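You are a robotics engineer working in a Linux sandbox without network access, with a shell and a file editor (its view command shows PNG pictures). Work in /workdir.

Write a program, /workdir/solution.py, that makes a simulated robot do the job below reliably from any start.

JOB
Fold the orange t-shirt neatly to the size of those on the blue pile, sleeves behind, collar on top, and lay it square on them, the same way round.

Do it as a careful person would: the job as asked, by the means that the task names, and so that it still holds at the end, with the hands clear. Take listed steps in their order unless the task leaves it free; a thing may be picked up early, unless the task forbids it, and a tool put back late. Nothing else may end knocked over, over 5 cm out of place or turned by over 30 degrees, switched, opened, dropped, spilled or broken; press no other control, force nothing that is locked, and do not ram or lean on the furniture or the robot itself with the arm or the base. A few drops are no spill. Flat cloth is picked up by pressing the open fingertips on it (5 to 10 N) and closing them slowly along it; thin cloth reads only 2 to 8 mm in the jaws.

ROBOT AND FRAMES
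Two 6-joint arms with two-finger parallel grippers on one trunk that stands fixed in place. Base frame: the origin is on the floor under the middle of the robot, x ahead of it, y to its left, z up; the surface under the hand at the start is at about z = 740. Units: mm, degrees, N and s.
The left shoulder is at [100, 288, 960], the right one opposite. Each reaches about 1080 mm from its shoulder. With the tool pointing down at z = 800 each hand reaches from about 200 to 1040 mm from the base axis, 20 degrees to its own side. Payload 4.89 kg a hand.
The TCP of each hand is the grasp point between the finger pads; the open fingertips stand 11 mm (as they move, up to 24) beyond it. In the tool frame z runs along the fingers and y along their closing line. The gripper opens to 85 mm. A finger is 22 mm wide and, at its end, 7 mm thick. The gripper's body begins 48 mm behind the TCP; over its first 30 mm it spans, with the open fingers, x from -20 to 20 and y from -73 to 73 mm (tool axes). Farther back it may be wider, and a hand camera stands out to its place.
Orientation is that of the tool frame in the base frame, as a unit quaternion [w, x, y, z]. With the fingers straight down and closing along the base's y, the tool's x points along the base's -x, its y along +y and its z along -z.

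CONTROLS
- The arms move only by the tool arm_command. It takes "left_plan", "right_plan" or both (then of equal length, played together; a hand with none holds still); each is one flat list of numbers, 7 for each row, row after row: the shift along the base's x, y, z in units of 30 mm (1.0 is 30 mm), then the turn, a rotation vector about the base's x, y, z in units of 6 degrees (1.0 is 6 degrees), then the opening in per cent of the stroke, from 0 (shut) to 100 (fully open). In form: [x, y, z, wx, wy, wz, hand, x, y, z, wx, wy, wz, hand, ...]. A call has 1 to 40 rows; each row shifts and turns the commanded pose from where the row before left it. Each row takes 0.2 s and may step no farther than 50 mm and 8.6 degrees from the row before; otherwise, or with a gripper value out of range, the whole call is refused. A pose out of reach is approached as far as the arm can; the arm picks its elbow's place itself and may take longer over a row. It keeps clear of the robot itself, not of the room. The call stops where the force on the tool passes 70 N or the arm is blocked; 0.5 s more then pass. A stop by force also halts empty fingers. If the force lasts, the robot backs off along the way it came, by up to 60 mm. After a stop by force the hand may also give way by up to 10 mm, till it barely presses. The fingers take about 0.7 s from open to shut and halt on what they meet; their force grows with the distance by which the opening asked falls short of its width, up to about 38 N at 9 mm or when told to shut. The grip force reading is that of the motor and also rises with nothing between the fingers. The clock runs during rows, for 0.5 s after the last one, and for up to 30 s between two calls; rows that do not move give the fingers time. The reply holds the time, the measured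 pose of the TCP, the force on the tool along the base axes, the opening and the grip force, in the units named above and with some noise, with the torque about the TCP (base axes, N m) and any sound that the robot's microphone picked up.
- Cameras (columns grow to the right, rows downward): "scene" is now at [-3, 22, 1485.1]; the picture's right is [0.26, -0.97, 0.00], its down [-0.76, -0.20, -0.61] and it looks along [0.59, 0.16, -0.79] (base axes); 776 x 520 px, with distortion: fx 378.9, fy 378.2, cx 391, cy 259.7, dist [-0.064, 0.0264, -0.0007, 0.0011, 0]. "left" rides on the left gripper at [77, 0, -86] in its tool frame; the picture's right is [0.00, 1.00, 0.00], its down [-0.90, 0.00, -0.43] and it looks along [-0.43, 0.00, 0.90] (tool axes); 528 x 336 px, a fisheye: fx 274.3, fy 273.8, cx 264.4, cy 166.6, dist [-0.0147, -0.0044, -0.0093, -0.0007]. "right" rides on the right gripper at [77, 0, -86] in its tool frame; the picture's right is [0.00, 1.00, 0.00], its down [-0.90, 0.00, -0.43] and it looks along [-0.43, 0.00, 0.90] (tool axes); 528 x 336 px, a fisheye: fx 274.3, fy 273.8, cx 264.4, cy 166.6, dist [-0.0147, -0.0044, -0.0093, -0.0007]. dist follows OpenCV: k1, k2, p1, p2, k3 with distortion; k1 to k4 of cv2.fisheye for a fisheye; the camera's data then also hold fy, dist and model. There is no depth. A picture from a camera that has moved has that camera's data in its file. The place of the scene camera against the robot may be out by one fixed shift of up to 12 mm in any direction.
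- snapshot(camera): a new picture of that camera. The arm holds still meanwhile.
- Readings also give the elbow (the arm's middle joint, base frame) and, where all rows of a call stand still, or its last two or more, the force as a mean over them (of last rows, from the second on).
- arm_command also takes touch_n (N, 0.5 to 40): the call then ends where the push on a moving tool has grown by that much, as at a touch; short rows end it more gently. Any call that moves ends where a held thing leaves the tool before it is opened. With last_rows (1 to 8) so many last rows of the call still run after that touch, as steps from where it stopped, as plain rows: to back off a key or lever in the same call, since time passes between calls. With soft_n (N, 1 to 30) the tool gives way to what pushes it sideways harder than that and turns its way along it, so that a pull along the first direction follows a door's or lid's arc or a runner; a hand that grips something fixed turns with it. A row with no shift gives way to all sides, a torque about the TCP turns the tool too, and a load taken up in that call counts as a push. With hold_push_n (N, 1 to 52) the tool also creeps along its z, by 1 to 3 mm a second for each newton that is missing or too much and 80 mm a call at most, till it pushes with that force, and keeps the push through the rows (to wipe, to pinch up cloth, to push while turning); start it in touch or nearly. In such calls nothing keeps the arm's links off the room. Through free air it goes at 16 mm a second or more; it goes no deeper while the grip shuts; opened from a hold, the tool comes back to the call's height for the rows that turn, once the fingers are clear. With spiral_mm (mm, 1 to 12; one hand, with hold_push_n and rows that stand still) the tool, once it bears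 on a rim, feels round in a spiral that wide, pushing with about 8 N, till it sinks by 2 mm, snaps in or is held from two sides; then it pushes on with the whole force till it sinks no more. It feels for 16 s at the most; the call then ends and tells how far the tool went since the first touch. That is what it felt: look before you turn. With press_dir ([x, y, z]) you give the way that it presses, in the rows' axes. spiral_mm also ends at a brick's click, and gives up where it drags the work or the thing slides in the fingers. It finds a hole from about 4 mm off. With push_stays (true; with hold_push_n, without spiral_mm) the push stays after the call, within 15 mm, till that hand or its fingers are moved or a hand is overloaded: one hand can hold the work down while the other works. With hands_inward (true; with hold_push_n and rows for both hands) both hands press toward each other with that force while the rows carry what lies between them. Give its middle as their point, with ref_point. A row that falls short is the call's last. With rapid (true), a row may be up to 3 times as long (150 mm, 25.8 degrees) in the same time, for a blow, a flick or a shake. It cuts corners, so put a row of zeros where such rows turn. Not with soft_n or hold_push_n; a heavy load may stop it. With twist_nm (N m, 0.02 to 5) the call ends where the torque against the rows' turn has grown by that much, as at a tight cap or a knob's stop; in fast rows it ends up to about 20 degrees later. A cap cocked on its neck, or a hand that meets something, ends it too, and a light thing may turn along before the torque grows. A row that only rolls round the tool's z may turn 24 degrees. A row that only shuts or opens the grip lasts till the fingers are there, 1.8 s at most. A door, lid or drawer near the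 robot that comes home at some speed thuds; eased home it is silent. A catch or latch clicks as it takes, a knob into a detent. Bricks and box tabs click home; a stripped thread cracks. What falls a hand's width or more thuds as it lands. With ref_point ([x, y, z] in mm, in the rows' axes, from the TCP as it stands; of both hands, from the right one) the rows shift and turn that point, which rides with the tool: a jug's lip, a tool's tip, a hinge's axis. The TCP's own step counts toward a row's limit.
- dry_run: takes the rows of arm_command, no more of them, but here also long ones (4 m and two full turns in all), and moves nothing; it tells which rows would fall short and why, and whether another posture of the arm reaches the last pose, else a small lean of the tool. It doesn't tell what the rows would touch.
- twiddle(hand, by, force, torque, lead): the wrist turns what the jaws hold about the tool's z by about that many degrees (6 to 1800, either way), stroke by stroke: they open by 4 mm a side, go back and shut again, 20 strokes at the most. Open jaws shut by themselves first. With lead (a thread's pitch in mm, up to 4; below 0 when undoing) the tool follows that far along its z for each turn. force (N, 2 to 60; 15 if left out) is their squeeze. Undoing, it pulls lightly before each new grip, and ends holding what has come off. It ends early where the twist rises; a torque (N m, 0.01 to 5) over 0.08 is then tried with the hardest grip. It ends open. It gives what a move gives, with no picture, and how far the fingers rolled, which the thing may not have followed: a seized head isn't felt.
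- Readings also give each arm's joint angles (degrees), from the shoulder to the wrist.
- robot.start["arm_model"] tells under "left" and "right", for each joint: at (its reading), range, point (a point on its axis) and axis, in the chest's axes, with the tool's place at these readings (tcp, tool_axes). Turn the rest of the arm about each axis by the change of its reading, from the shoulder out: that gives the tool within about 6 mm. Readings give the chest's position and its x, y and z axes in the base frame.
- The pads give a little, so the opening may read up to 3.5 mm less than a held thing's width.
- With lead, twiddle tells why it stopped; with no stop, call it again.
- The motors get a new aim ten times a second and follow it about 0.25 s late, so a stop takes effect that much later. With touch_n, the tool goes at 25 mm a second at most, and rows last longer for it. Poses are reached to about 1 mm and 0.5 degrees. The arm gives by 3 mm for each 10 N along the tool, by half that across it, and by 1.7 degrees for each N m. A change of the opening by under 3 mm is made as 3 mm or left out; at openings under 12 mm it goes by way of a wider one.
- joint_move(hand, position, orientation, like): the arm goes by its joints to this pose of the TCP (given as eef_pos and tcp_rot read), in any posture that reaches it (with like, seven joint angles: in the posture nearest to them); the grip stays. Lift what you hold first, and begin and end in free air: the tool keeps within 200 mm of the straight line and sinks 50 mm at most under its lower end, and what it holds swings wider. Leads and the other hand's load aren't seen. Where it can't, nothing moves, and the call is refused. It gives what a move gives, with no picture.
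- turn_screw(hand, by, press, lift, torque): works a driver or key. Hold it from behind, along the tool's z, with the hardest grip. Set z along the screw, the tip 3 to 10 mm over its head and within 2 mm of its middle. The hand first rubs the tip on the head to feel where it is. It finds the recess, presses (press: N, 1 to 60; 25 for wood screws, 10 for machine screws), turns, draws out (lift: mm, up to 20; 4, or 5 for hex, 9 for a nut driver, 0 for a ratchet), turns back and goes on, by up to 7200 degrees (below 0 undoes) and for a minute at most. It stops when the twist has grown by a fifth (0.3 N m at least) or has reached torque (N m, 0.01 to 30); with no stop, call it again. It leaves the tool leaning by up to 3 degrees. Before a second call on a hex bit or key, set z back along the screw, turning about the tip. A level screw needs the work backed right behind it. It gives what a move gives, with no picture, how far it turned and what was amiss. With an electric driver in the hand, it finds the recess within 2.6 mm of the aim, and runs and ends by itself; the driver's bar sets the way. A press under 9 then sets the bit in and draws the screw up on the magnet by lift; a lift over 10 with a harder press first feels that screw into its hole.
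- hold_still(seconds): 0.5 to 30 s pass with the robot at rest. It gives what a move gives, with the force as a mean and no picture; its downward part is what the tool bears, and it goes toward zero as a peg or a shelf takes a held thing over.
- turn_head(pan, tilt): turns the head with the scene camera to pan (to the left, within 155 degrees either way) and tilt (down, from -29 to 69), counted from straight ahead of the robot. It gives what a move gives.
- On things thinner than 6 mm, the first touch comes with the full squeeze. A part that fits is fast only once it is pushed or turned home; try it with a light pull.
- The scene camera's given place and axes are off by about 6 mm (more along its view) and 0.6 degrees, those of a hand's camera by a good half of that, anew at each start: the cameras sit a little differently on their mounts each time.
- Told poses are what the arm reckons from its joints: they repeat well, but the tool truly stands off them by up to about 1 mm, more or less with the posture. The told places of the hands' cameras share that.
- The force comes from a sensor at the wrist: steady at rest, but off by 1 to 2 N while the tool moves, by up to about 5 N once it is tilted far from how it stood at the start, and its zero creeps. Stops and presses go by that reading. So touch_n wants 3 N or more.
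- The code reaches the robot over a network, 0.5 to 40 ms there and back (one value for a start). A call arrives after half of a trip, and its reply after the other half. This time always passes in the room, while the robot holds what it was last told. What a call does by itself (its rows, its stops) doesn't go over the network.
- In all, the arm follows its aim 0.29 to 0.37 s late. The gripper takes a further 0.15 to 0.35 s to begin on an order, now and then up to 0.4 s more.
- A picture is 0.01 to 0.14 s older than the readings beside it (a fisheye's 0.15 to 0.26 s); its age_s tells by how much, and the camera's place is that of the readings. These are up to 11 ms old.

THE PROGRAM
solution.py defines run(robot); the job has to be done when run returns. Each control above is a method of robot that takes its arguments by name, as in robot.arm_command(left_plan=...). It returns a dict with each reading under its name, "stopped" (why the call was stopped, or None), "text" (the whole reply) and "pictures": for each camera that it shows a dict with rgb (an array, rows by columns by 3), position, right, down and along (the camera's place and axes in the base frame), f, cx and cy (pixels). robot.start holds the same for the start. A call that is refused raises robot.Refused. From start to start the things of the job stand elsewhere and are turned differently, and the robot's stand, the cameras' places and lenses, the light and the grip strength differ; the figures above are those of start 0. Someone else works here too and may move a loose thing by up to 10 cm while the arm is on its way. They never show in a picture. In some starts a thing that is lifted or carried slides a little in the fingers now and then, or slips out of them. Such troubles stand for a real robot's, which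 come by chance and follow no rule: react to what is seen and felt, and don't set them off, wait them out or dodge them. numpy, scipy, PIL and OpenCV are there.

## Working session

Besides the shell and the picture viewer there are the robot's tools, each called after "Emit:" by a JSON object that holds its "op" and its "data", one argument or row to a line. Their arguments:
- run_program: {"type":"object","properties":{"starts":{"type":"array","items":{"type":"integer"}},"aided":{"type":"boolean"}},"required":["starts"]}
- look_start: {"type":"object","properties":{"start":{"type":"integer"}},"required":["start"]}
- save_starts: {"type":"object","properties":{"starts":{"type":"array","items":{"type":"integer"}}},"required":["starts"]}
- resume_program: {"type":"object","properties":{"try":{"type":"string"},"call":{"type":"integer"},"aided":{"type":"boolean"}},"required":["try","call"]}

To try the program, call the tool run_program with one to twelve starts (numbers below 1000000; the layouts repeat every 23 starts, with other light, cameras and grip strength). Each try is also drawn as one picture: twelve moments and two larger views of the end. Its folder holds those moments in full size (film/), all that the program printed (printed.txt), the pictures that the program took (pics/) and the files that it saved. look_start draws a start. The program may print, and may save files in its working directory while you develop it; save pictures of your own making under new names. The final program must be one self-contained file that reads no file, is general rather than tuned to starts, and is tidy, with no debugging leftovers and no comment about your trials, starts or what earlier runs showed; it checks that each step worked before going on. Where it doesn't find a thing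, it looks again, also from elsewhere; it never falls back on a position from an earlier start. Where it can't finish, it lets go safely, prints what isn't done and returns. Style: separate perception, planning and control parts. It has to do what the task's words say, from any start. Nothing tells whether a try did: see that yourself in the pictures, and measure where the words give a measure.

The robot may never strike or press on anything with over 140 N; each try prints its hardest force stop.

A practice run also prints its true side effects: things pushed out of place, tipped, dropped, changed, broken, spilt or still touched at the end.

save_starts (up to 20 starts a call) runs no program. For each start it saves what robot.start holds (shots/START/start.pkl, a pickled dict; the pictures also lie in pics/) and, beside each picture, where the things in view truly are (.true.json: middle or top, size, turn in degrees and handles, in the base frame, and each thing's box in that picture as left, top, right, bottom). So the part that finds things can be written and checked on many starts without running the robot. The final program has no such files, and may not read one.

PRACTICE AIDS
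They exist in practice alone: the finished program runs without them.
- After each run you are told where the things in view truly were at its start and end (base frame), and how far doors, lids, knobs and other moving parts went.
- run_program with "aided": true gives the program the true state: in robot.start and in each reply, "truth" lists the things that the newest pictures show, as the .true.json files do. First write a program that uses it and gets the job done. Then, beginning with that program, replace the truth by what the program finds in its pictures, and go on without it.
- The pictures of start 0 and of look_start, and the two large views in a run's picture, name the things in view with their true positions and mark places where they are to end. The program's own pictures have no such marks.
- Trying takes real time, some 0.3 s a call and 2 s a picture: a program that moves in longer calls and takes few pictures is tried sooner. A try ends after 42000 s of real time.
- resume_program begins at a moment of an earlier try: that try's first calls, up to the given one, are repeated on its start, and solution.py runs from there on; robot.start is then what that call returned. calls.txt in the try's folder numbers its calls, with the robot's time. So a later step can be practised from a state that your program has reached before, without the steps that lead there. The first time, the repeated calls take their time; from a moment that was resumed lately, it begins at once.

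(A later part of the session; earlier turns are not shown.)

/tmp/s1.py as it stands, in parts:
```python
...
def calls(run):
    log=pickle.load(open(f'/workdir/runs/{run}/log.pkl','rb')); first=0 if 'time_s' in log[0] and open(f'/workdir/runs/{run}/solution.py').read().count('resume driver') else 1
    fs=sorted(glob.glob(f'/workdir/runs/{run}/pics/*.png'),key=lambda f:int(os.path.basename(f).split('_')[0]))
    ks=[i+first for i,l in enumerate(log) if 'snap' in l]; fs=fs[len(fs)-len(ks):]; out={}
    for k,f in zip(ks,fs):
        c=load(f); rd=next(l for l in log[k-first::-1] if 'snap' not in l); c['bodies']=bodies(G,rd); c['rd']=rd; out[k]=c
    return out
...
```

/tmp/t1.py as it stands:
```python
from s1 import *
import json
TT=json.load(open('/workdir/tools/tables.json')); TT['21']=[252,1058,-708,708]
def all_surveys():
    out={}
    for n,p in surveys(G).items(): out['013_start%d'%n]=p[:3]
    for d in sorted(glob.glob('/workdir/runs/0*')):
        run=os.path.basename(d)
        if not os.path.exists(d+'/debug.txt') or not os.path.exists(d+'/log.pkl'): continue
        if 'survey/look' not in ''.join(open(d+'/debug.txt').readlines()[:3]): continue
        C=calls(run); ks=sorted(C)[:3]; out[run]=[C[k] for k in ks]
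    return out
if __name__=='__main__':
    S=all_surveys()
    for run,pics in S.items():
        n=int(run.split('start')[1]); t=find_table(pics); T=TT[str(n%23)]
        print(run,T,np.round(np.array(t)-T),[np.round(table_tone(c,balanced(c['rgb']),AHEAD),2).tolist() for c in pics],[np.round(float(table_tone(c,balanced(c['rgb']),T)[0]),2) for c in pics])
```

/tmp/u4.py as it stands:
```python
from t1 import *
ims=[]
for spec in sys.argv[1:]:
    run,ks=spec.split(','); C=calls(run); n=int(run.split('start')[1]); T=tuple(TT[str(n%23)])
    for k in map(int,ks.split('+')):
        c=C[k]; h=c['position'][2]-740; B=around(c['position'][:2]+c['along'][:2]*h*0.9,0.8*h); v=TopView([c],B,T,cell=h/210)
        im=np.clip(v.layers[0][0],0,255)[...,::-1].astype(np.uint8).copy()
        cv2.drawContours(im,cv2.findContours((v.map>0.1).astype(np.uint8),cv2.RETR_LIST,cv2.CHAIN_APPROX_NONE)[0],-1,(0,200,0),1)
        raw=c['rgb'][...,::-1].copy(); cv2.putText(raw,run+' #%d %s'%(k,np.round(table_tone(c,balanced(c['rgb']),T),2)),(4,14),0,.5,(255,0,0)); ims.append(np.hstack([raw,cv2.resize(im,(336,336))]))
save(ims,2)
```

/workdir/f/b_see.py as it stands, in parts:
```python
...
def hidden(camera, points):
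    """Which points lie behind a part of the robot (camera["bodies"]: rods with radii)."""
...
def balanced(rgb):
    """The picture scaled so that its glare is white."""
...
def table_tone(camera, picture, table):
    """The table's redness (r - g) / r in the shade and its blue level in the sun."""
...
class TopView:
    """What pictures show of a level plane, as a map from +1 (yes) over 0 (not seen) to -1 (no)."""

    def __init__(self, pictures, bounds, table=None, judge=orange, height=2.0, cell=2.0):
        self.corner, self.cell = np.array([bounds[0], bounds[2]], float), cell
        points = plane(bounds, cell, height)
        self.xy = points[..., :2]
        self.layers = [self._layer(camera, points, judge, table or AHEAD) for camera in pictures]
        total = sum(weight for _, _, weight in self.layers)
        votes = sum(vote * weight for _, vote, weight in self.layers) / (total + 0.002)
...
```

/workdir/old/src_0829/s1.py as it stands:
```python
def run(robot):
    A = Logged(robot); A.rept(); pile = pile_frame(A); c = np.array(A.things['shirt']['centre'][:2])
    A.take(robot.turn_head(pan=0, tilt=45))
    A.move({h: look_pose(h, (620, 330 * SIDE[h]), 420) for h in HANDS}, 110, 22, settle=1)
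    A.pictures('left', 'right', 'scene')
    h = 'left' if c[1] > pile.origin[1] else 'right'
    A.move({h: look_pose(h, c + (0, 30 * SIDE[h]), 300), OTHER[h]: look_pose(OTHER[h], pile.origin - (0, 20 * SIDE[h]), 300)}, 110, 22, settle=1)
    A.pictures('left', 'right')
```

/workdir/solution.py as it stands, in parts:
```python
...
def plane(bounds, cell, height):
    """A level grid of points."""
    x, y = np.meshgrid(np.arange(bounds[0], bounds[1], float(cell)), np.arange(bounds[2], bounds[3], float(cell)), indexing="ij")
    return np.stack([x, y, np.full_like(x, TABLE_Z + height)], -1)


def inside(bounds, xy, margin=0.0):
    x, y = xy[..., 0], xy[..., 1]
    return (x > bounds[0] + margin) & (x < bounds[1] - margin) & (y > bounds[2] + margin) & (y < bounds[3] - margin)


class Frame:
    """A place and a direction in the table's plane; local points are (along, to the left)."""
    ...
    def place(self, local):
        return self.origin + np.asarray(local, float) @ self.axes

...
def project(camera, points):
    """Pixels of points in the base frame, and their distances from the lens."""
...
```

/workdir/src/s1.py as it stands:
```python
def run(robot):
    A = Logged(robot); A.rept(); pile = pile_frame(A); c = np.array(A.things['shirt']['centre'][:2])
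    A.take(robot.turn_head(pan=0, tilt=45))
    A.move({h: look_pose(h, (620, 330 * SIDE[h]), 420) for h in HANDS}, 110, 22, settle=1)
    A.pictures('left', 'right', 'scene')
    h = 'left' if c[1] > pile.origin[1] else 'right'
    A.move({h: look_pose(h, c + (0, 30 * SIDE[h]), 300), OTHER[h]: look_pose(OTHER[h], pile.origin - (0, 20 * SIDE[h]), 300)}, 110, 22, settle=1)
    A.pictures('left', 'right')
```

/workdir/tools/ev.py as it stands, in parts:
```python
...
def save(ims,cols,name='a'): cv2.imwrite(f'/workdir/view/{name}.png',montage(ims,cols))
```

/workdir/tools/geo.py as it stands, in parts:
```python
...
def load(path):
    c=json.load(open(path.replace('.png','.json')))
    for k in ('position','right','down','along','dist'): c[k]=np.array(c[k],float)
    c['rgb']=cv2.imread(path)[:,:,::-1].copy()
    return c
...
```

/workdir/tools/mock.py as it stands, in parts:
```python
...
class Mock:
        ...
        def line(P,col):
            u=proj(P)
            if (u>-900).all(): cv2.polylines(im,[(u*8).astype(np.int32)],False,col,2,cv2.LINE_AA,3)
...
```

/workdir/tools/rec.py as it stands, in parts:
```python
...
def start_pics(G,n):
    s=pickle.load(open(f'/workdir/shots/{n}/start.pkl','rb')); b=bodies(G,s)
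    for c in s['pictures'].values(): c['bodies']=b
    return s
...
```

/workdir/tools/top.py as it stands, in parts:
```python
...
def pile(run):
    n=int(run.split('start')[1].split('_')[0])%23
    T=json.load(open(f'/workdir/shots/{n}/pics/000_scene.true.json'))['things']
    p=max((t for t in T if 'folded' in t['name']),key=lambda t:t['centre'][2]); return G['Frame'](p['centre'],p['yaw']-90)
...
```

View /workdir/view/a.png

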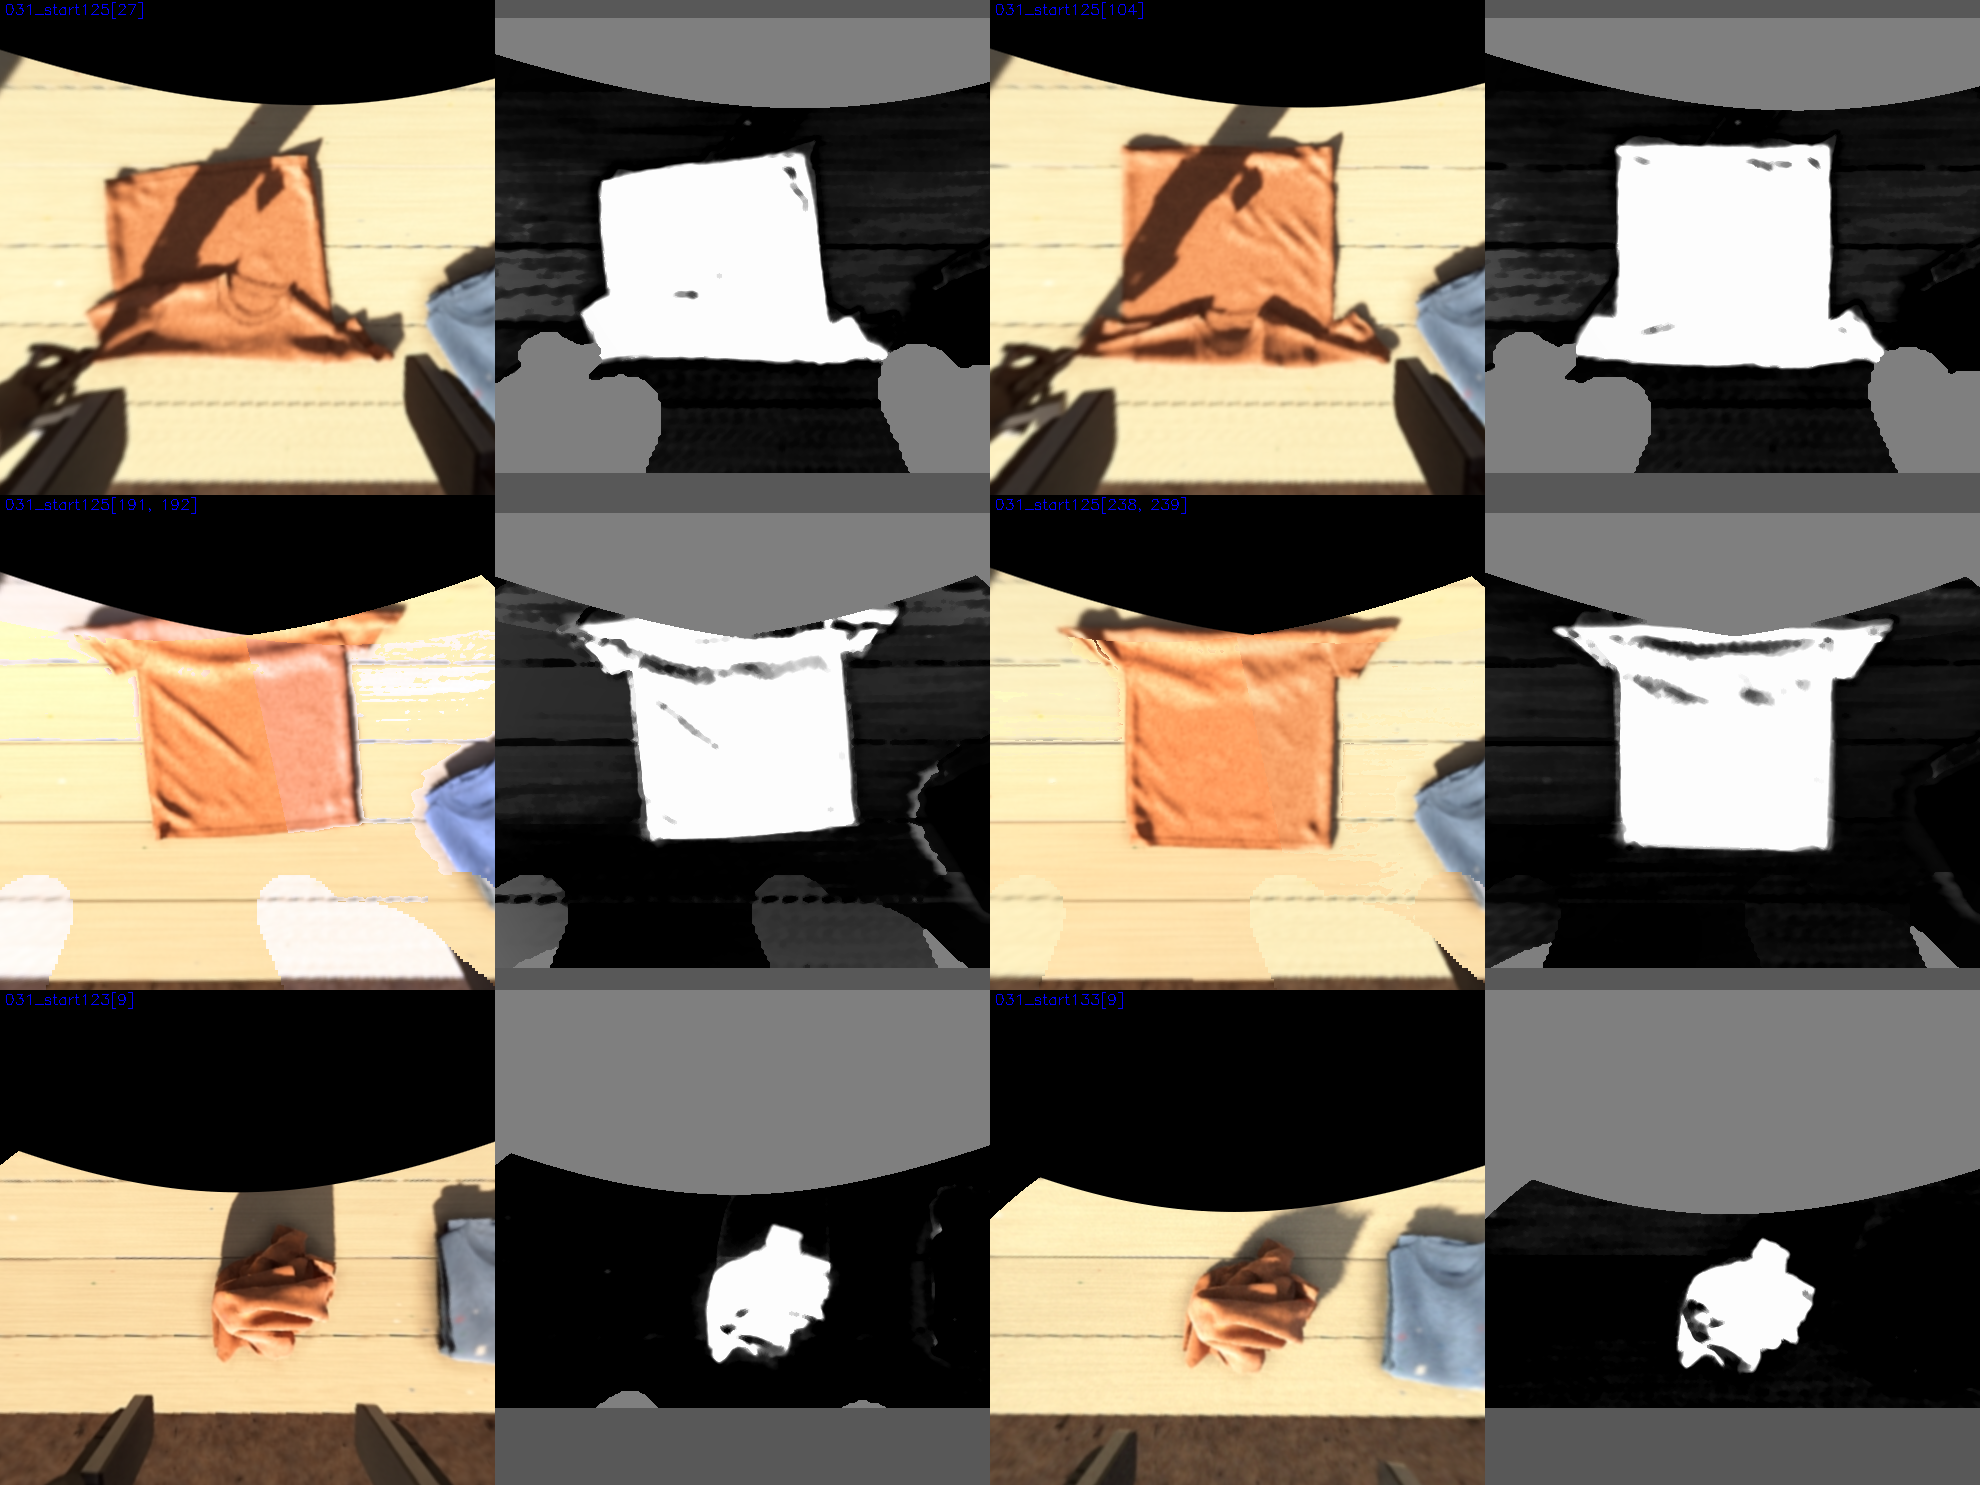

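Emit:
{"op": "run_program", "data": {
  "starts": [16,1026,1029,1015,1009,1011,1032,1028,22,1024,1023,123],
  "aided": true
}}

```text
start 16: the program ran to its end; ended at 10 s after 15 calls; force stops 0; side effects: none; picture: runs/034_start16/film.png
truly, at the start (base frame, mm): orange t-shirt middle [527.0, 16.0, 770.0], its own corners (two of the hem, then the upper outer ends) [[446.0, 17.0, 742.0], [522.0, -15.0, 745.0], [535.0, -70.0, 741.0], [452.0, 90.0, 741.0]], the middle of its top edge [629.0, 15.0, 749.0], 17% lying open; folded t-shirt middle [592.0, -249.0, 771.0], turned -118.0 degrees; folded t-shirt middle [586.0, -250.0, 750.0], turned -120.0 degrees
truly, at the end (base frame, mm): orange t-shirt middle [527.0, 16.0, 770.0], its own corners (two of the hem, then the upper outer ends) [[446.0, 17.0, 742.0], [522.0, -15.0, 745.0], [535.0, -70.0, 741.0], [452.0, 90.0, 741.0]], the middle of its top edge [629.0, 15.0, 749.0], 17% lying open; folded t-shirt middle [592.0, -249.0, 771.0], turned -118.0 degrees; folded t-shirt middle [586.0, -250.0, 750.0], turned -120.0 degrees
#15 Setback the pile or the shirt is not to be seen
#15 cut

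start 1026: the program ran to its end; ended at 23 s after 26 calls; force stops 0; side effects: none; picture: runs/034_start1026/film.png
truly, at the start (base frame, mm): orange t-shirt middle [565.0, 37.0, 770.0], its own corners (two of the hem, then the upper outer ends) [[489.0, 61.0, 742.0], [553.0, 9.0, 745.0], [549.0, -48.0, 741.0], [515.0, 129.0, 741.0]], the middle of its top edge [663.0, 7.0, 749.0], 18% lying open; folded t-shirt middle [588.0, -324.0, 771.0], turned -72.0 degrees; folded t-shirt middle [590.0, -326.0, 750.0], turned -75.0 degrees
truly, at the end (base frame, mm): orange t-shirt middle [565.0, 37.0, 770.0], its own corners (two of the hem, then the upper outer ends) [[489.0, 61.0, 742.0], [553.0, 9.0, 745.0], [549.0, -48.0, 741.0], [515.0, 129.0, 741.0]], the middle of its top edge [663.0, 7.0, 749.0], 18% lying open; folded t-shirt middle [588.0, -324.0, 771.0], turned -72.0 degrees; folded t-shirt middle [590.0, -326.0, 750.0], turned -75.0 degrees
#26 cut

start 1029: the program ran to its end; ended at 25 s after 26 calls; force stops 0; side effects: none; picture: runs/034_start1029/film.png
truly, at the start (base frame, mm): orange t-shirt middle [599.0, 117.0, 770.0], its own corners (two of the hem, then the upper outer ends) [[530.0, 159.0, 742.0], [580.0, 93.0, 745.0], [563.0, 39.0, 741.0], [571.0, 219.0, 741.0]], the middle of its top edge [686.0, 66.0, 749.0], 18% lying open; folded t-shirt middle [606.0, -240.0, 771.0], turned -101.0 degrees; folded t-shirt middle [603.0, -254.0, 750.0], turned -103.0 degrees
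truly, at the end (base frame, mm): orange t-shirt middle [599.0, 117.0, 770.0], its own corners (two of the hem, then the upper outer ends) [[530.0, 159.0, 742.0], [580.0, 93.0, 745.0], [563.0, 39.0, 741.0], [571.0, 219.0, 741.0]], the middle of its top edge [686.0, 66.0, 749.0], 18% lying open; folded t-shirt middle [606.0, -240.0, 771.0], turned -101.0 degrees; folded t-shirt middle [603.0, -254.0, 750.0], turned -103.0 degrees
#26 cut

start 1015: the program ran to its end; ended at 26 s after 26 calls; force stops 0; side effects: none; picture: runs/034_start1015/film.png
truly, at the start (base frame, mm): orange t-shirt middle [596.0, 302.0, 770.0], its own corners (two of the hem, then the upper outer ends) [[522.0, 333.0, 742.0], [581.0, 275.0, 745.0], [572.0, 218.0, 741.0], [554.0, 398.0, 741.0]], the middle of its top edge [691.0, 263.0, 749.0], 18% lying open; folded t-shirt middle [650.0, -67.0, 771.0], turned -71.0 degrees; folded t-shirt middle [653.0, -69.0, 750.0], turned -74.0 degrees
truly, at the end (base frame, mm): orange t-shirt middle [596.0, 302.0, 770.0], its own corners (two of the hem, then the upper outer ends) [[522.0, 333.0, 742.0], [581.0, 275.0, 745.0], [572.0, 218.0, 741.0], [554.0, 398.0, 741.0]], the middle of its top edge [691.0, 263.0, 749.0], 18% lying open
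#26 cut

start 1009: the program ran to its end; ended at 22 s after 25 calls; force stops 0; side effects: none; picture: runs/034_start1009/film.png
truly, at the start (base frame, mm): orange t-shirt middle [757.0, 75.0, 770.0], its own corners (two of the hem, then the upper outer ends) [[830.0, 42.0, 742.0], [772.0, 102.0, 745.0], [783.0, 158.0, 741.0], [796.0, -22.0, 741.0]], the middle of its top edge [663.0, 116.0, 749.0], 18% lying open; folded t-shirt middle [699.0, 477.0, 771.0], turned 107.0 degrees; folded t-shirt middle [697.0, 479.0, 750.0], turned 104.0 degrees
truly, at the end (base frame, mm): orange t-shirt middle [757.0, 75.0, 770.0], its own corners (two of the hem, then the upper outer ends) [[830.0, 42.0, 742.0], [772.0, 102.0, 745.0], [783.0, 158.0, 741.0], [796.0, -22.0, 741.0]], the middle of its top edge [663.0, 116.0, 749.0], 18% lying open; folded t-shirt middle [699.0, 477.0, 771.0], turned 107.0 degrees; folded t-shirt middle [697.0, 479.0, 750.0], turned 104.0 degrees
#25 Setback the cloth's tip is not where it was
#25 cut

start 1011: the program ran to its end; ended at 24 s after 26 calls; force stops 0; side effects: none; picture: runs/034_start1011/film.png
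truly, at the start (base frame, mm): orange t-shirt middle [827.0, 212.0, 770.0], its own corners (two of the hem, then the upper outer ends) [[764.0, 263.0, 742.0], [805.0, 190.0, 745.0], [781.0, 139.0, 741.0], [813.0, 316.0, 741.0]], the middle of its top edge [907.0, 149.0, 749.0], 18% lying open; folded t-shirt middle [775.0, -296.0, 771.0], turned -112.0 degrees; folded t-shirt middle [770.0, -300.0, 750.0], turned -115.0 degrees
truly, at the end (base frame, mm): orange t-shirt middle [827.0, 212.0, 770.0], its own corners (two of the hem, then the upper outer ends) [[764.0, 263.0, 742.0], [805.0, 190.0, 745.0], [781.0, 139.0, 741.0], [813.0, 316.0, 741.0]], the middle of its top edge [907.0, 149.0, 749.0], 18% lying open; folded t-shirt middle [775.0, -296.0, 771.0], turned -112.0 degrees; folded t-shirt middle [770.0, -300.0, 750.0], turned -115.0 degrees
#26 cut

start 1032: the program ran to its end; ended at 23 s after 26 calls; force stops 0; side effects: none; picture: runs/034_start1032/film.png
truly, at the start (base frame, mm): orange t-shirt middle [757.0, 75.0, 770.0], its own corners (two of the hem, then the upper outer ends) [[830.0, 42.0, 742.0], [772.0, 102.0, 745.0], [783.0, 158.0, 741.0], [796.0, -22.0, 741.0]], the middle of its top edge [663.0, 116.0, 749.0], 18% lying open; folded t-shirt middle [699.0, 477.0, 771.0], turned 107.0 degrees; folded t-shirt middle [697.0, 479.0, 750.0], turned 104.0 degrees
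truly, at the end (base frame, mm): orange t-shirt middle [757.0, 75.0, 770.0], its own corners (two of the hem, then the upper outer ends) [[830.0, 42.0, 742.0], [772.0, 102.0, 745.0], [783.0, 158.0, 741.0], [796.0, -22.0, 741.0]], the middle of its top edge [663.0, 116.0, 749.0], 18% lying open; folded t-shirt middle [699.0, 477.0, 771.0], turned 107.0 degrees; folded t-shirt middle [697.0, 479.0, 750.0], turned 104.0 degrees
#26 cut

start 1028: the program ran to its end; ended at 24 s after 26 calls; force stops 0; side effects: none; picture: runs/034_start1028/film.png
truly, at the start (base frame, mm): orange t-shirt middle [527.0, 16.0, 770.0], its own corners (two of the hem, then the upper outer ends) [[446.0, 17.0, 742.0], [522.0, -15.0, 745.0], [535.0, -70.0, 741.0], [452.0, 90.0, 741.0]], the middle of its top edge [629.0, 15.0, 749.0], 17% lying open; folded t-shirt middle [592.0, -249.0, 771.0], turned -118.0 degrees; folded t-shirt middle [586.0, -250.0, 750.0], turned -120.0 degrees
truly, at the end (base frame, mm): orange t-shirt middle [527.0, 16.0, 770.0], its own corners (two of the hem, then the upper outer ends) [[446.0, 17.0, 742.0], [522.0, -15.0, 745.0], [535.0, -70.0, 741.0], [452.0, 90.0, 741.0]], the middle of its top edge [629.0, 15.0, 749.0], 17% lying open; folded t-shirt middle [592.0, -249.0, 771.0], turned -118.0 degrees; folded t-shirt middle [586.0, -250.0, 750.0], turned -120.0 degrees
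#26 cut

start 22: the program ran to its end; ended at 24 s after 26 calls; force stops 0; side effects: none; picture: runs/034_start22/film.png
truly, at the start (base frame, mm): orange t-shirt middle [827.0, 212.0, 770.0], its own corners (two of the hem, then the upper outer ends) [[764.0, 263.0, 742.0], [805.0, 190.0, 745.0], [781.0, 139.0, 741.0], [813.0, 316.0, 741.0]], the middle of its top edge [907.0, 149.0, 749.0], 18% lying open; folded t-shirt middle [775.0, -296.0, 771.0], turned -112.0 degrees; folded t-shirt middle [770.0, -300.0, 750.0], turned -115.0 degrees
truly, at the end (base frame, mm): orange t-shirt middle [827.0, 212.0, 770.0], its own corners (two of the hem, then the upper outer ends) [[764.0, 263.0, 742.0], [805.0, 190.0, 745.0], [781.0, 139.0, 741.0], [813.0, 316.0, 741.0]], the middle of its top edge [907.0, 149.0, 749.0], 18% lying open; folded t-shirt middle [775.0, -296.0, 771.0], turned -112.0 degrees; folded t-shirt middle [770.0, -300.0, 750.0], turned -115.0 degrees
#26 cut

start 1024: the program ran to its end; ended at 24 s after 26 calls; force stops 0; side effects: none; picture: runs/034_start1024/film.png
truly, at the start (base frame, mm): orange t-shirt middle [512.0, 288.0, 770.0], its own corners (two of the hem, then the upper outer ends) [[450.0, 340.0, 742.0], [490.0, 267.0, 745.0], [465.0, 216.0, 741.0], [499.0, 393.0, 741.0]], the middle of its top edge [591.0, 224.0, 749.0], 18% lying open; folded t-shirt middle [523.0, -186.0, 771.0], turned -75.0 degrees; folded t-shirt middle [526.0, -187.0, 750.0], turned -77.0 degrees
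truly, at the end (base frame, mm): orange t-shirt middle [512.0, 288.0, 770.0], its own corners (two of the hem, then the upper outer ends) [[450.0, 340.0, 742.0], [490.0, 267.0, 745.0], [465.0, 216.0, 741.0], [499.0, 393.0, 741.0]], the middle of its top edge [591.0, 224.0, 749.0], 18% lying open; folded t-shirt middle [523.0, -186.0, 771.0], turned -75.0 degrees; folded t-shirt middle [526.0, -187.0, 750.0], turned -77.0 degrees
#26 cut

start 1023: the program ran to its end; ended at 23 s after 26 calls; force stops 0; side effects: none; picture: runs/034_start1023/film.png
truly, at the start (base frame, mm): orange t-shirt middle [662.0, 57.0, 770.0], its own corners (two of the hem, then the upper outer ends) [[591.0, 93.0, 742.0], [645.0, 31.0, 745.0], [633.0, -24.0, 741.0], [627.0, 156.0, 741.0]], the middle of its top edge [754.0, 12.0, 749.0], 18% lying open; folded t-shirt middle [717.0, -384.0, 771.0], turned -87.0 degrees; folded t-shirt middle [717.0, -391.0, 750.0], turned -90.0 degrees
truly, at the end (base frame, mm): orange t-shirt middle [662.0, 57.0, 770.0], its own corners (two of the hem, then the upper outer ends) [[591.0, 93.0, 742.0], [645.0, 31.0, 745.0], [633.0, -24.0, 741.0], [627.0, 156.0, 741.0]], the middle of its top edge [754.0, 12.0, 749.0], 18% lying open; folded t-shirt middle [717.0, -384.0, 771.0], turned -87.0 degrees; folded t-shirt middle [717.0, -391.0, 750.0], turned -90.0 degrees
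#26 cut

start 123: the program ran to its end; ended at 24 s after 26 calls; force stops 0; side effects: none; picture: runs/034_start123/film.png
truly, at the start (base frame, mm): orange t-shirt middle [794.0, -61.0, 770.0], its own corners (two of the hem, then the upper outer ends) [[875.0, -66.0, 742.0], [800.0, -31.0, 745.0], [789.0, 25.0, 741.0], [866.0, -138.0, 741.0]], the middle of its top edge [693.0, -57.0, 749.0], 18% lying open; folded t-shirt middle [787.0, 313.0, 771.0], turned 89.0 degrees
truly, at the end (base frame, mm): orange t-shirt middle [794.0, -61.0, 770.0], its own corners (two of the hem, then the upper outer ends) [[875.0, -66.0, 742.0], [800.0, -31.0, 745.0], [789.0, 25.0, 741.0], [866.0, -138.0, 741.0]], the middle of its top edge [693.0, -57.0, 749.0], 18% lying open; folded t-shirt middle [787.0, 313.0, 771.0], turned 89.0 degrees; folded t-shirt middle [790.0, 322.0, 750.0], turned 87.0 degrees
#26 cut
```

```bash
cd /tmp; cat > u8.py <<'E'
from t1 import *
ims=[]
C=calls('034_start16'); print(sorted(C))
for k,c in C.items():
    im=cv2.resize(c['rgb'][...,::-1],(528,336)); cv2.putText(im,'16 #%d'%k,(4,14),0,.5,(255,0,0)); ims.append(im)
s=start_pics(G,16)
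for c in s['pictures'].values(): ims.append(cv2.resize(c['rgb'][...,::-1],(528,336)))
save(ims,3,'b'); print(sorted(calls('034_start1009')))
E
python3 u8.py; python3 u4.py 034_start1009,3+4+23+25; grep -v "^#" /workdir/runs/034_start16/debug.txt
```

```text
[3, 4, 5, 8, 9, 10, 13, 14, 15]
[3, 4, 5, 7, 10, 12, 14, 17, 19, 21, 23, 25]
      truth [[446,17,742],[522,-15,745],[535,-70,741],[452,90,741]] neck [629.0, 15.0, 749.0] top 828.0
      find_table (252,1.07e+03,-252,702)
      find_pile None
      find_pile None
      find_pile None
>>> Setback the pile or the shirt is not to be seen
>>> cut
```

View /workdir/view/b.png

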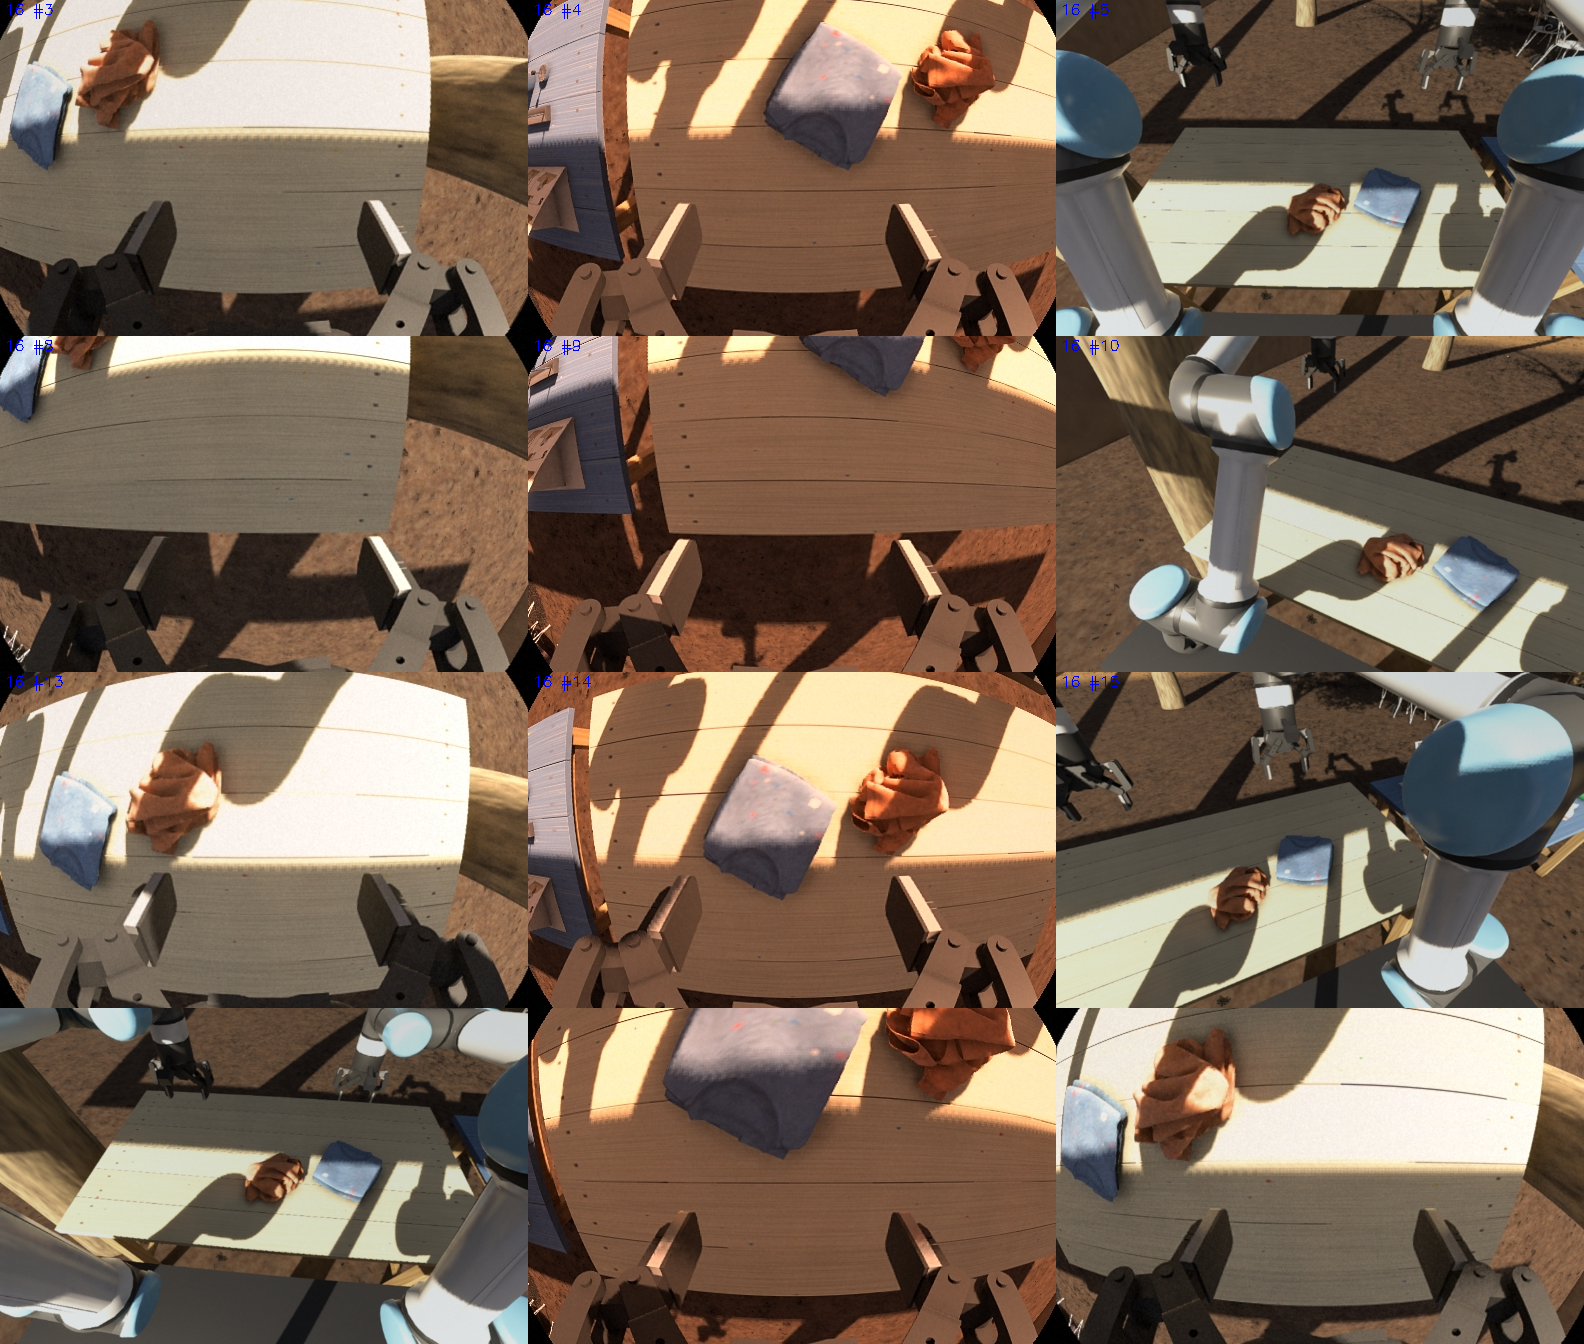

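View /workdir/view/a.png

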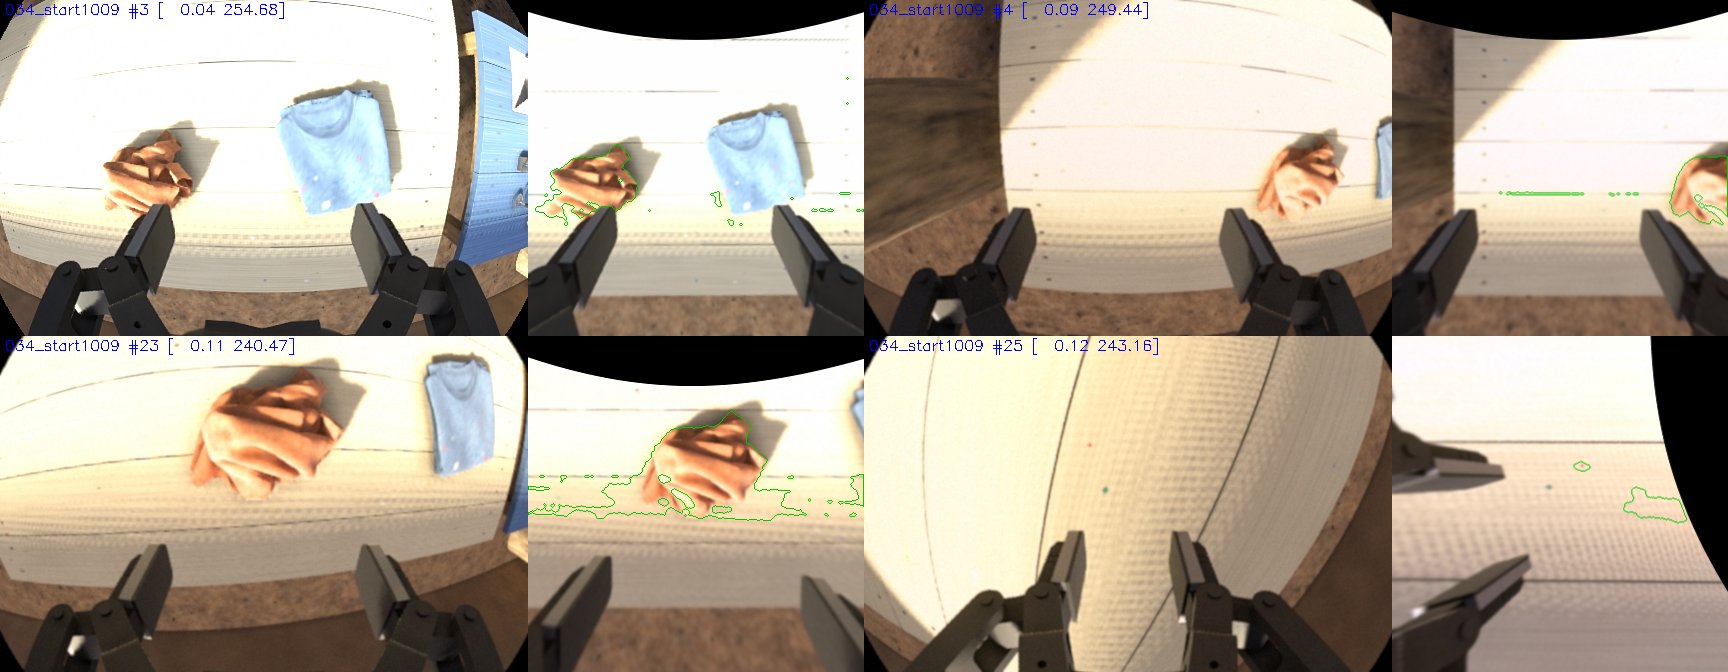

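```bash
cd /tmp; nproc; free -g | head -2; cat > v1.py <<'E'
"""labelled pictures: (name, camera name, camera, table, table mask, cloth mask) on a 4 mm grid"""
from t1 import *
from multiprocessing import Pool
def things(T):
    T=(T['things'] if isinstance(T,dict) else T) or []
    return next((t for t in T if 'orange' in t['name']),None),[t for t in T if 'folded' in t['name']]
def hull_mask(c,pts3,grow,shape):
    P=np.array(pts3,float); ring=np.array([[np.cos(a),np.sin(a),0] for a in np.linspace(0,6.28,13)])*grow
    px=project(c,(P[:,None]+ring).reshape(-1,3))[0]; 
    Q=(P[:,None]+ring).reshape(-1,3); k=(c['position'][2]-742)/np.maximum(c['position'][2]-Q[:,2],25); xy=c['position'][:2]+(Q[:,:2]-c['position'][:2])*k[:,None]
    return xy
def label(c,T,sh,pile,inner):
    B=T; xy=plane(B,4,2)[...,:2]; bad=np.zeros(xy.shape[:2],np.uint8); cl=bad.copy()
    cell=lambda p:((np.asarray(p)-(B[0],B[2]))/4)[:,::-1].round().astype(np.int32)
    pts=np.array(sh['corners']+sh['own_corners']+[sh['neck']],float); top=pts.copy(); top[:,2]=sh['top_z']
    cv2.fillConvexPoly(bad,cv2.convexHull(cell(hull_mask(c,np.vstack([pts,top]),45 if sh['top_z']>820 and sh['top_z']<835 else 70,None))),1)
    if sh['top_z']>835: return None
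    pp=np.array([[*pile['centre'][:2],z] for z in (740,790)]); cv2.fillConvexPoly(bad,cv2.convexHull(cell(hull_mask(c,pp,185,None))),1)
    if inner is not None: cv2.fillConvexPoly(cl,cv2.convexHull(cell(inner)),1)
    return (bad==0)&inside(T,xy,25),cl>0
def heap(c,sh):
    if sh['top_z']!=828: return None
    return hull_mask(c,[[*sh['centre'][:2],775]],55,None)
def one(d):
    out=[]
    if 'shots' in d:
        n=int(os.path.basename(d)); T=tuple(TT[str(n%23)]); s=start_pics(G,n); sh,pl=things(json.load(open(d+'/pics/000_scene.true.json')))
        for cam,c in s['pictures'].items(): out.append(('shot%d'%n,0,cam,c,T,*label(c,T,sh,pl[0],heap(c,sh))))
        return out
    run=os.path.basename(d); n=int(run.split('start')[1]); T=tuple(TT[str(n%23)])
    if not os.path.exists(d+'/log.pkl') or not os.path.exists(d+'/debug.txt'): return out
    txt=open(d+'/debug.txt').read()
    if 'resume driver' in open(d+'/solution.py').read(): return out
    log=pickle.load(open(d+'/log.pkl','rb')); C=calls(run); sh=None; pile=things(json.load(open(f'/workdir/shots/{n%23}/pics/000_scene.true.json')))[1][0]; inner={}
    last=0; step=''
    for l in txt.split('\n'):
        if l[:1]=='#': last=int(l.split()[0][1:]); step=l.split()[1]
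        m=re.match(r'\s+(find_skirt|find_halved) \(F\(([-\d.]+),([-\d.]+),([-\d.]+)\),([\d.]+)',l)
        if m:
            f=Frame(tuple(map(float,m.groups()[1:3])),float(m.group(4)))
            if m.group(1)=='find_halved' and float(m.group(5))>.45: box_=(45,225)
            elif m.group(1)=='find_skirt' and float(m.group(5))>(.5 if 'hem' in step else .62): box_=(220,450)
            else: continue
            for k in (last+1,last+2): inner[k]=f.place([(a,b) for a in box_ for b in (-150,150)])
    for k,c in C.items():
        e=log[k-1]; s,pl=things(e.get('truth'))
        if pl: pile=pl[0]
        if s is None: continue
        L=label(c,T,s,pile,inner.get(k,heap(c,s)))
        if L: out.append((run,k,e['snap'],{a:b for a,b in c.items() if a!='rd'},T,*L))
    return out
if __name__=='__main__':
    ds=sorted(glob.glob('/workdir/shots/*'))+sorted(glob.glob('/workdir/runs/02[2-9]*')+glob.glob('/workdir/runs/03*'))
    with Pool(4) as p: D=[x for r in p.map(one,ds) for x in r]
    pickle.dump(D,open('/tmp/D.pkl','wb')); print(len(D),sum(x[-1].any() for x in D))
E
time python3 v1.py; ls -la D.pkl
```

```text
2
               total        used        free      shared  buff/cache   available
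Mem:               3           0           3           0           0           3multiprocessing.pool.RemoteTraceback: 
"""
Traceback (most recent call last):
  File "/tmp/v1.py", line 28, in one
    for cam,c in s['pictures'].items(): out.append(('shot%d'%n,0,cam,c,T,*label(c,T,sh,pl[0],heap(c,sh))))
                                                                                       ~~^^^
IndexError: list index out of range
"""

The above exception was the direct cause of the following exception:

Traceback (most recent call last):
  File "/tmp/v1.py", line 54, in <module>
    with Pool(4) as p: D=[x for r in p.map(one,ds) for x in r]
                                     ~~~~~^^^^^^^^
IndexError: list index out of range

real	0m10.962s
user	0m16.818s
sys	0m4.169s
ls: cannot access 'D.pkl': No such file or directory
```

```bash
cd /tmp; df -h /tmp | tail -1; python3 - <<'E'
s=open('v1.py').read()
s=s.replace("for cam,c in s['pictures'].items(): out","pl=pl or things(json.load(open(f'/workdir/shots/{n%23}/pics/000_scene.true.json')))[1]\n        if not pl or sh is None: return out\n        for cam,c in s['pictures'].items(): out")
s=s.replace("pile=things(json.load(open(f'/workdir/shots/{n%23}/pics/000_scene.true.json')))[1][0]","pile=[t for cam in ('scene','left','right') for t in things(json.load(open(f'/workdir/shots/{n%23}/pics/000_{cam}.true.json')))[1]][0]")
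s=s[:s.index("if __name__")]+'''def store(d):
    o=one(d)
    if o: pickle.dump(o,open('/tmp/D/'+o[0][0]+'.pkl','wb'))
    return len(o),sum(x[-1].any() for x in o)
if __name__=='__main__':
    os.makedirs('/tmp/D',exist_ok=True)
    ds=sorted(glob.glob('/workdir/shots/*'))+sorted(glob.glob('/workdir/runs/02[2-9]*')+glob.glob('/workdir/runs/03*'))
    with Pool(2) as p: print(np.sum(p.map(store,ds,1),0))
'''
open('v1.py','w').write(s)
E
time python3 v1.py; du -sh D
cat > v2.py <<'E'
from t1 import *
R=[]
for f in sorted(glob.glob('/tmp/D/*.pkl')):
    D=pickle.load(open(f,'rb'))
    for cam in ('left','right','scene'):
        S=[];F=[];GL=[]
        for name,k,cm,c,T,tab,cl in D:
            if cm!=cam or k>10: continue
            P=plane(T,4,2); px,_=project(c,P); raw=cv2.GaussianBlur(c['rgb'].astype(np.float32),(0,0),1); col=cv2.remap(raw,px,None,cv2.INTER_LINEAR)
            ok=tab&inside((0,raw.shape[1]-1,0,raw.shape[0]-1),px,2)&~hidden(c,P); v=col[ok]; v=v[(v.max(1)<200)&(v.max(1)>50)]; S.append(v)
            p=raw.reshape(-1,3); GL.append(p[p.sum(1)>=np.percentile(p.sum(1),98)].mean(0))
        if not S: continue
        S=np.vstack(S)
        if len(S)>300: R.append((D[0][0],cam,np.median(S[:,1]/S[:,0]),np.median(S[:,2]/S[:,1]),np.max(GL,0).round()))
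A=np.array([r[2:4] for r in R]); print(len(R),np.percentile(A,[0,1,5,25,50,75,95,99,100],axis=0))
for key in (2,3):
    R.sort(key=lambda r:r[key])
    for r in R[:8]+R[-5:]: print(r[0],r[1],'%.2f %.2f'%r[2:4],r[4])
    print()
E
python3 v2.py
```

```text
/dev/vda        252G  3.5G   78G   5% /
[1865  914]
1.3G	D
365 [[0.7  0.73]
 [0.83 0.76]
 [0.87 0.78]
 [0.91 0.81]
 [0.93 0.84]
 [0.96 0.87]
 [0.99 0.91]
 [1.01 0.93]
 [1.05 1.01]]
shot16 right 0.70 0.73 [255. 242. 189.]
034_start16 right 0.70 0.74 [254. 248. 197.]
028_start44 left 0.82 0.77 [255. 255. 251.]
shot1018 left 0.82 0.80 [239. 222. 215.]
034_start123 scene 0.83 0.80 [254. 251. 244.]
031_start123 scene 0.83 0.80 [254. 251. 245.]
034_start123 right 0.84 0.81 [254. 239. 193.]
031_start123 right 0.84 0.79 [254. 239. 193.]
034_start1011 right 1.01 0.90 [255. 255. 255.]
shot1037 left 1.01 0.92 [255. 255. 255.]
shot1011 right 1.01 0.92 [248. 255. 255.]
shot7 right 1.03 0.86 [255. 255. 252.]
030_start31 left 1.05 0.92 [233. 254. 237.]

shot16 right 0.70 0.73 [255. 242. 189.]
034_start16 right 0.70 0.74 [254. 248. 197.]
shot1030 scene 0.93 0.75 [249. 246. 216.]
shot1038 left 0.92 0.76 [226. 228. 216.]
shot1038 right 0.90 0.76 [255. 255. 255.]
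shot1038 scene 0.90 0.76 [253. 254. 245.]
029_start37 scene 0.89 0.76 [255. 255. 255.]
026_start65 right 0.91 0.76 [247. 246. 241.]
shot1004 right 1.00 0.93 [239. 242. 221.]
shot1037 scene 1.00 0.93 [240. 247. 247.]
shot1037 right 1.00 0.95 [243. 250. 254.]
shot1032 right 1.00 0.98 [255. 255. 255.]
034_start1032 right 1.00 1.01 [255. 255. 255.]

real	0m8.186s
user	0m14.495s
sys	0m1.434s
```

```bash
cd /tmp; cat > v3.py <<'E'
"""samples of labelled, balanced pixels"""
from t1 import *
from multiprocessing import Pool
def one(f):
    out=[]; rng=np.random.default_rng(0)
    for name,k,cm,c,T,tab,cl in pickle.load(open(f,'rb')):
        P=plane(T,4,2); px,reach=project(c,P); pic=balanced(c['rgb']); col=cv2.remap(pic,px,None,cv2.INTER_LINEAR)
        ok=inside((0,pic.shape[1]-1,0,pic.shape[0]-1),px,2)&~hidden(c,P)&(reach<(1100 if cm=='scene' else 1.7*(c['position'][2]-740)))
        tone=table_tone(c,pic,T)
        for lab,m in ((0,tab&ok),(1,cl&ok)):
            v=col[m]
            if len(v)>100: v=v[rng.permutation(len(v))[:1500]]; out.append((name,k,cm,lab,tone,v))
    return out
if __name__=='__main__':
    with Pool(2) as p: S=[x for r in p.map(one,sorted(glob.glob('/tmp/D/*.pkl')),4) for x in r]
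    pickle.dump(S,open('/tmp/S.pkl','wb')); print(len(S))
E
time python3 v3.py
cat > v4.py <<'E'
import pickle,numpy as np,cv2
S=pickle.load(open('/tmp/S.pkl','rb')); ims=[]
def plot(sel,fx,fy,rx,ry,title):
    im=np.zeros((400,480,3),np.float32)
    for lab in (0,1):
        V=[s for s in S if s[3]==lab and sel(s) and s[2]!='scene' and not s[0].endswith('t16')]
        if not V: continue
        v=np.vstack([s[5] for s in V]); t=np.vstack([np.tile(s[4],(len(s[5]),1)) for s in V]); H=np.histogram2d(fy(*v.T,t),fx(*v.T,t),(400//2,480//2),(ry,rx))[0]
        H=cv2.resize(np.log1p(H)/np.log1p(H.max()),(480,400),interpolation=0)[::-1]; im[...,2 if lab else 1]=H
    im=(np.clip(im*1.5,0,1)*255).astype(np.uint8)
    for x in np.linspace(*rx,7): cv2.putText(im,'%g'%round(x,2),(int((x-rx[0])/(rx[1]-rx[0])*470),395),0,.35,(255,255,255)); 
    for y in np.linspace(*ry,7): yy=int(400-(y-ry[0])/(ry[1]-ry[0])*400); cv2.putText(im,'%g'%round(y,2),(0,yy),0,.35,(255,255,255)); cv2.line(im,(25,yy),(480,yy),(70,70,70))
    cv2.putText(im,title,(60,14),0,.5,(255,255,0)); ims.append(im)
for lo,hi in ((0,205),(205,238),(238,251),(251,300)):
    sel=lambda s:lo<s[4][1]<=hi
    plot(sel,lambda r,g,b,t:b,lambda r,g,b,t:r-g,(20,260),(-10,110),'r-g vs b  bt %d-%d'%(lo,hi))
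    plot(sel,lambda r,g,b,t:g,lambda r,g,b,t:b/(g+1),(20,260),(.45,1.05),'b/g vs g')
    plot(sel,lambda r,g,b,t:b,lambda r,g,b,t:r-g-t[:,0]*np.minimum(r,200),(20,260),(-30,90),'r-g-red*r vs b')
cv2.imwrite('/workdir/view/a.png',np.vstack([np.hstack(ims[i:i+3]) for i in range(0,12,3)]))
E
python3 v4.py
```

```text
2666
real	0m36.418s
user	1m10.326s
sys	0m0.723s
```

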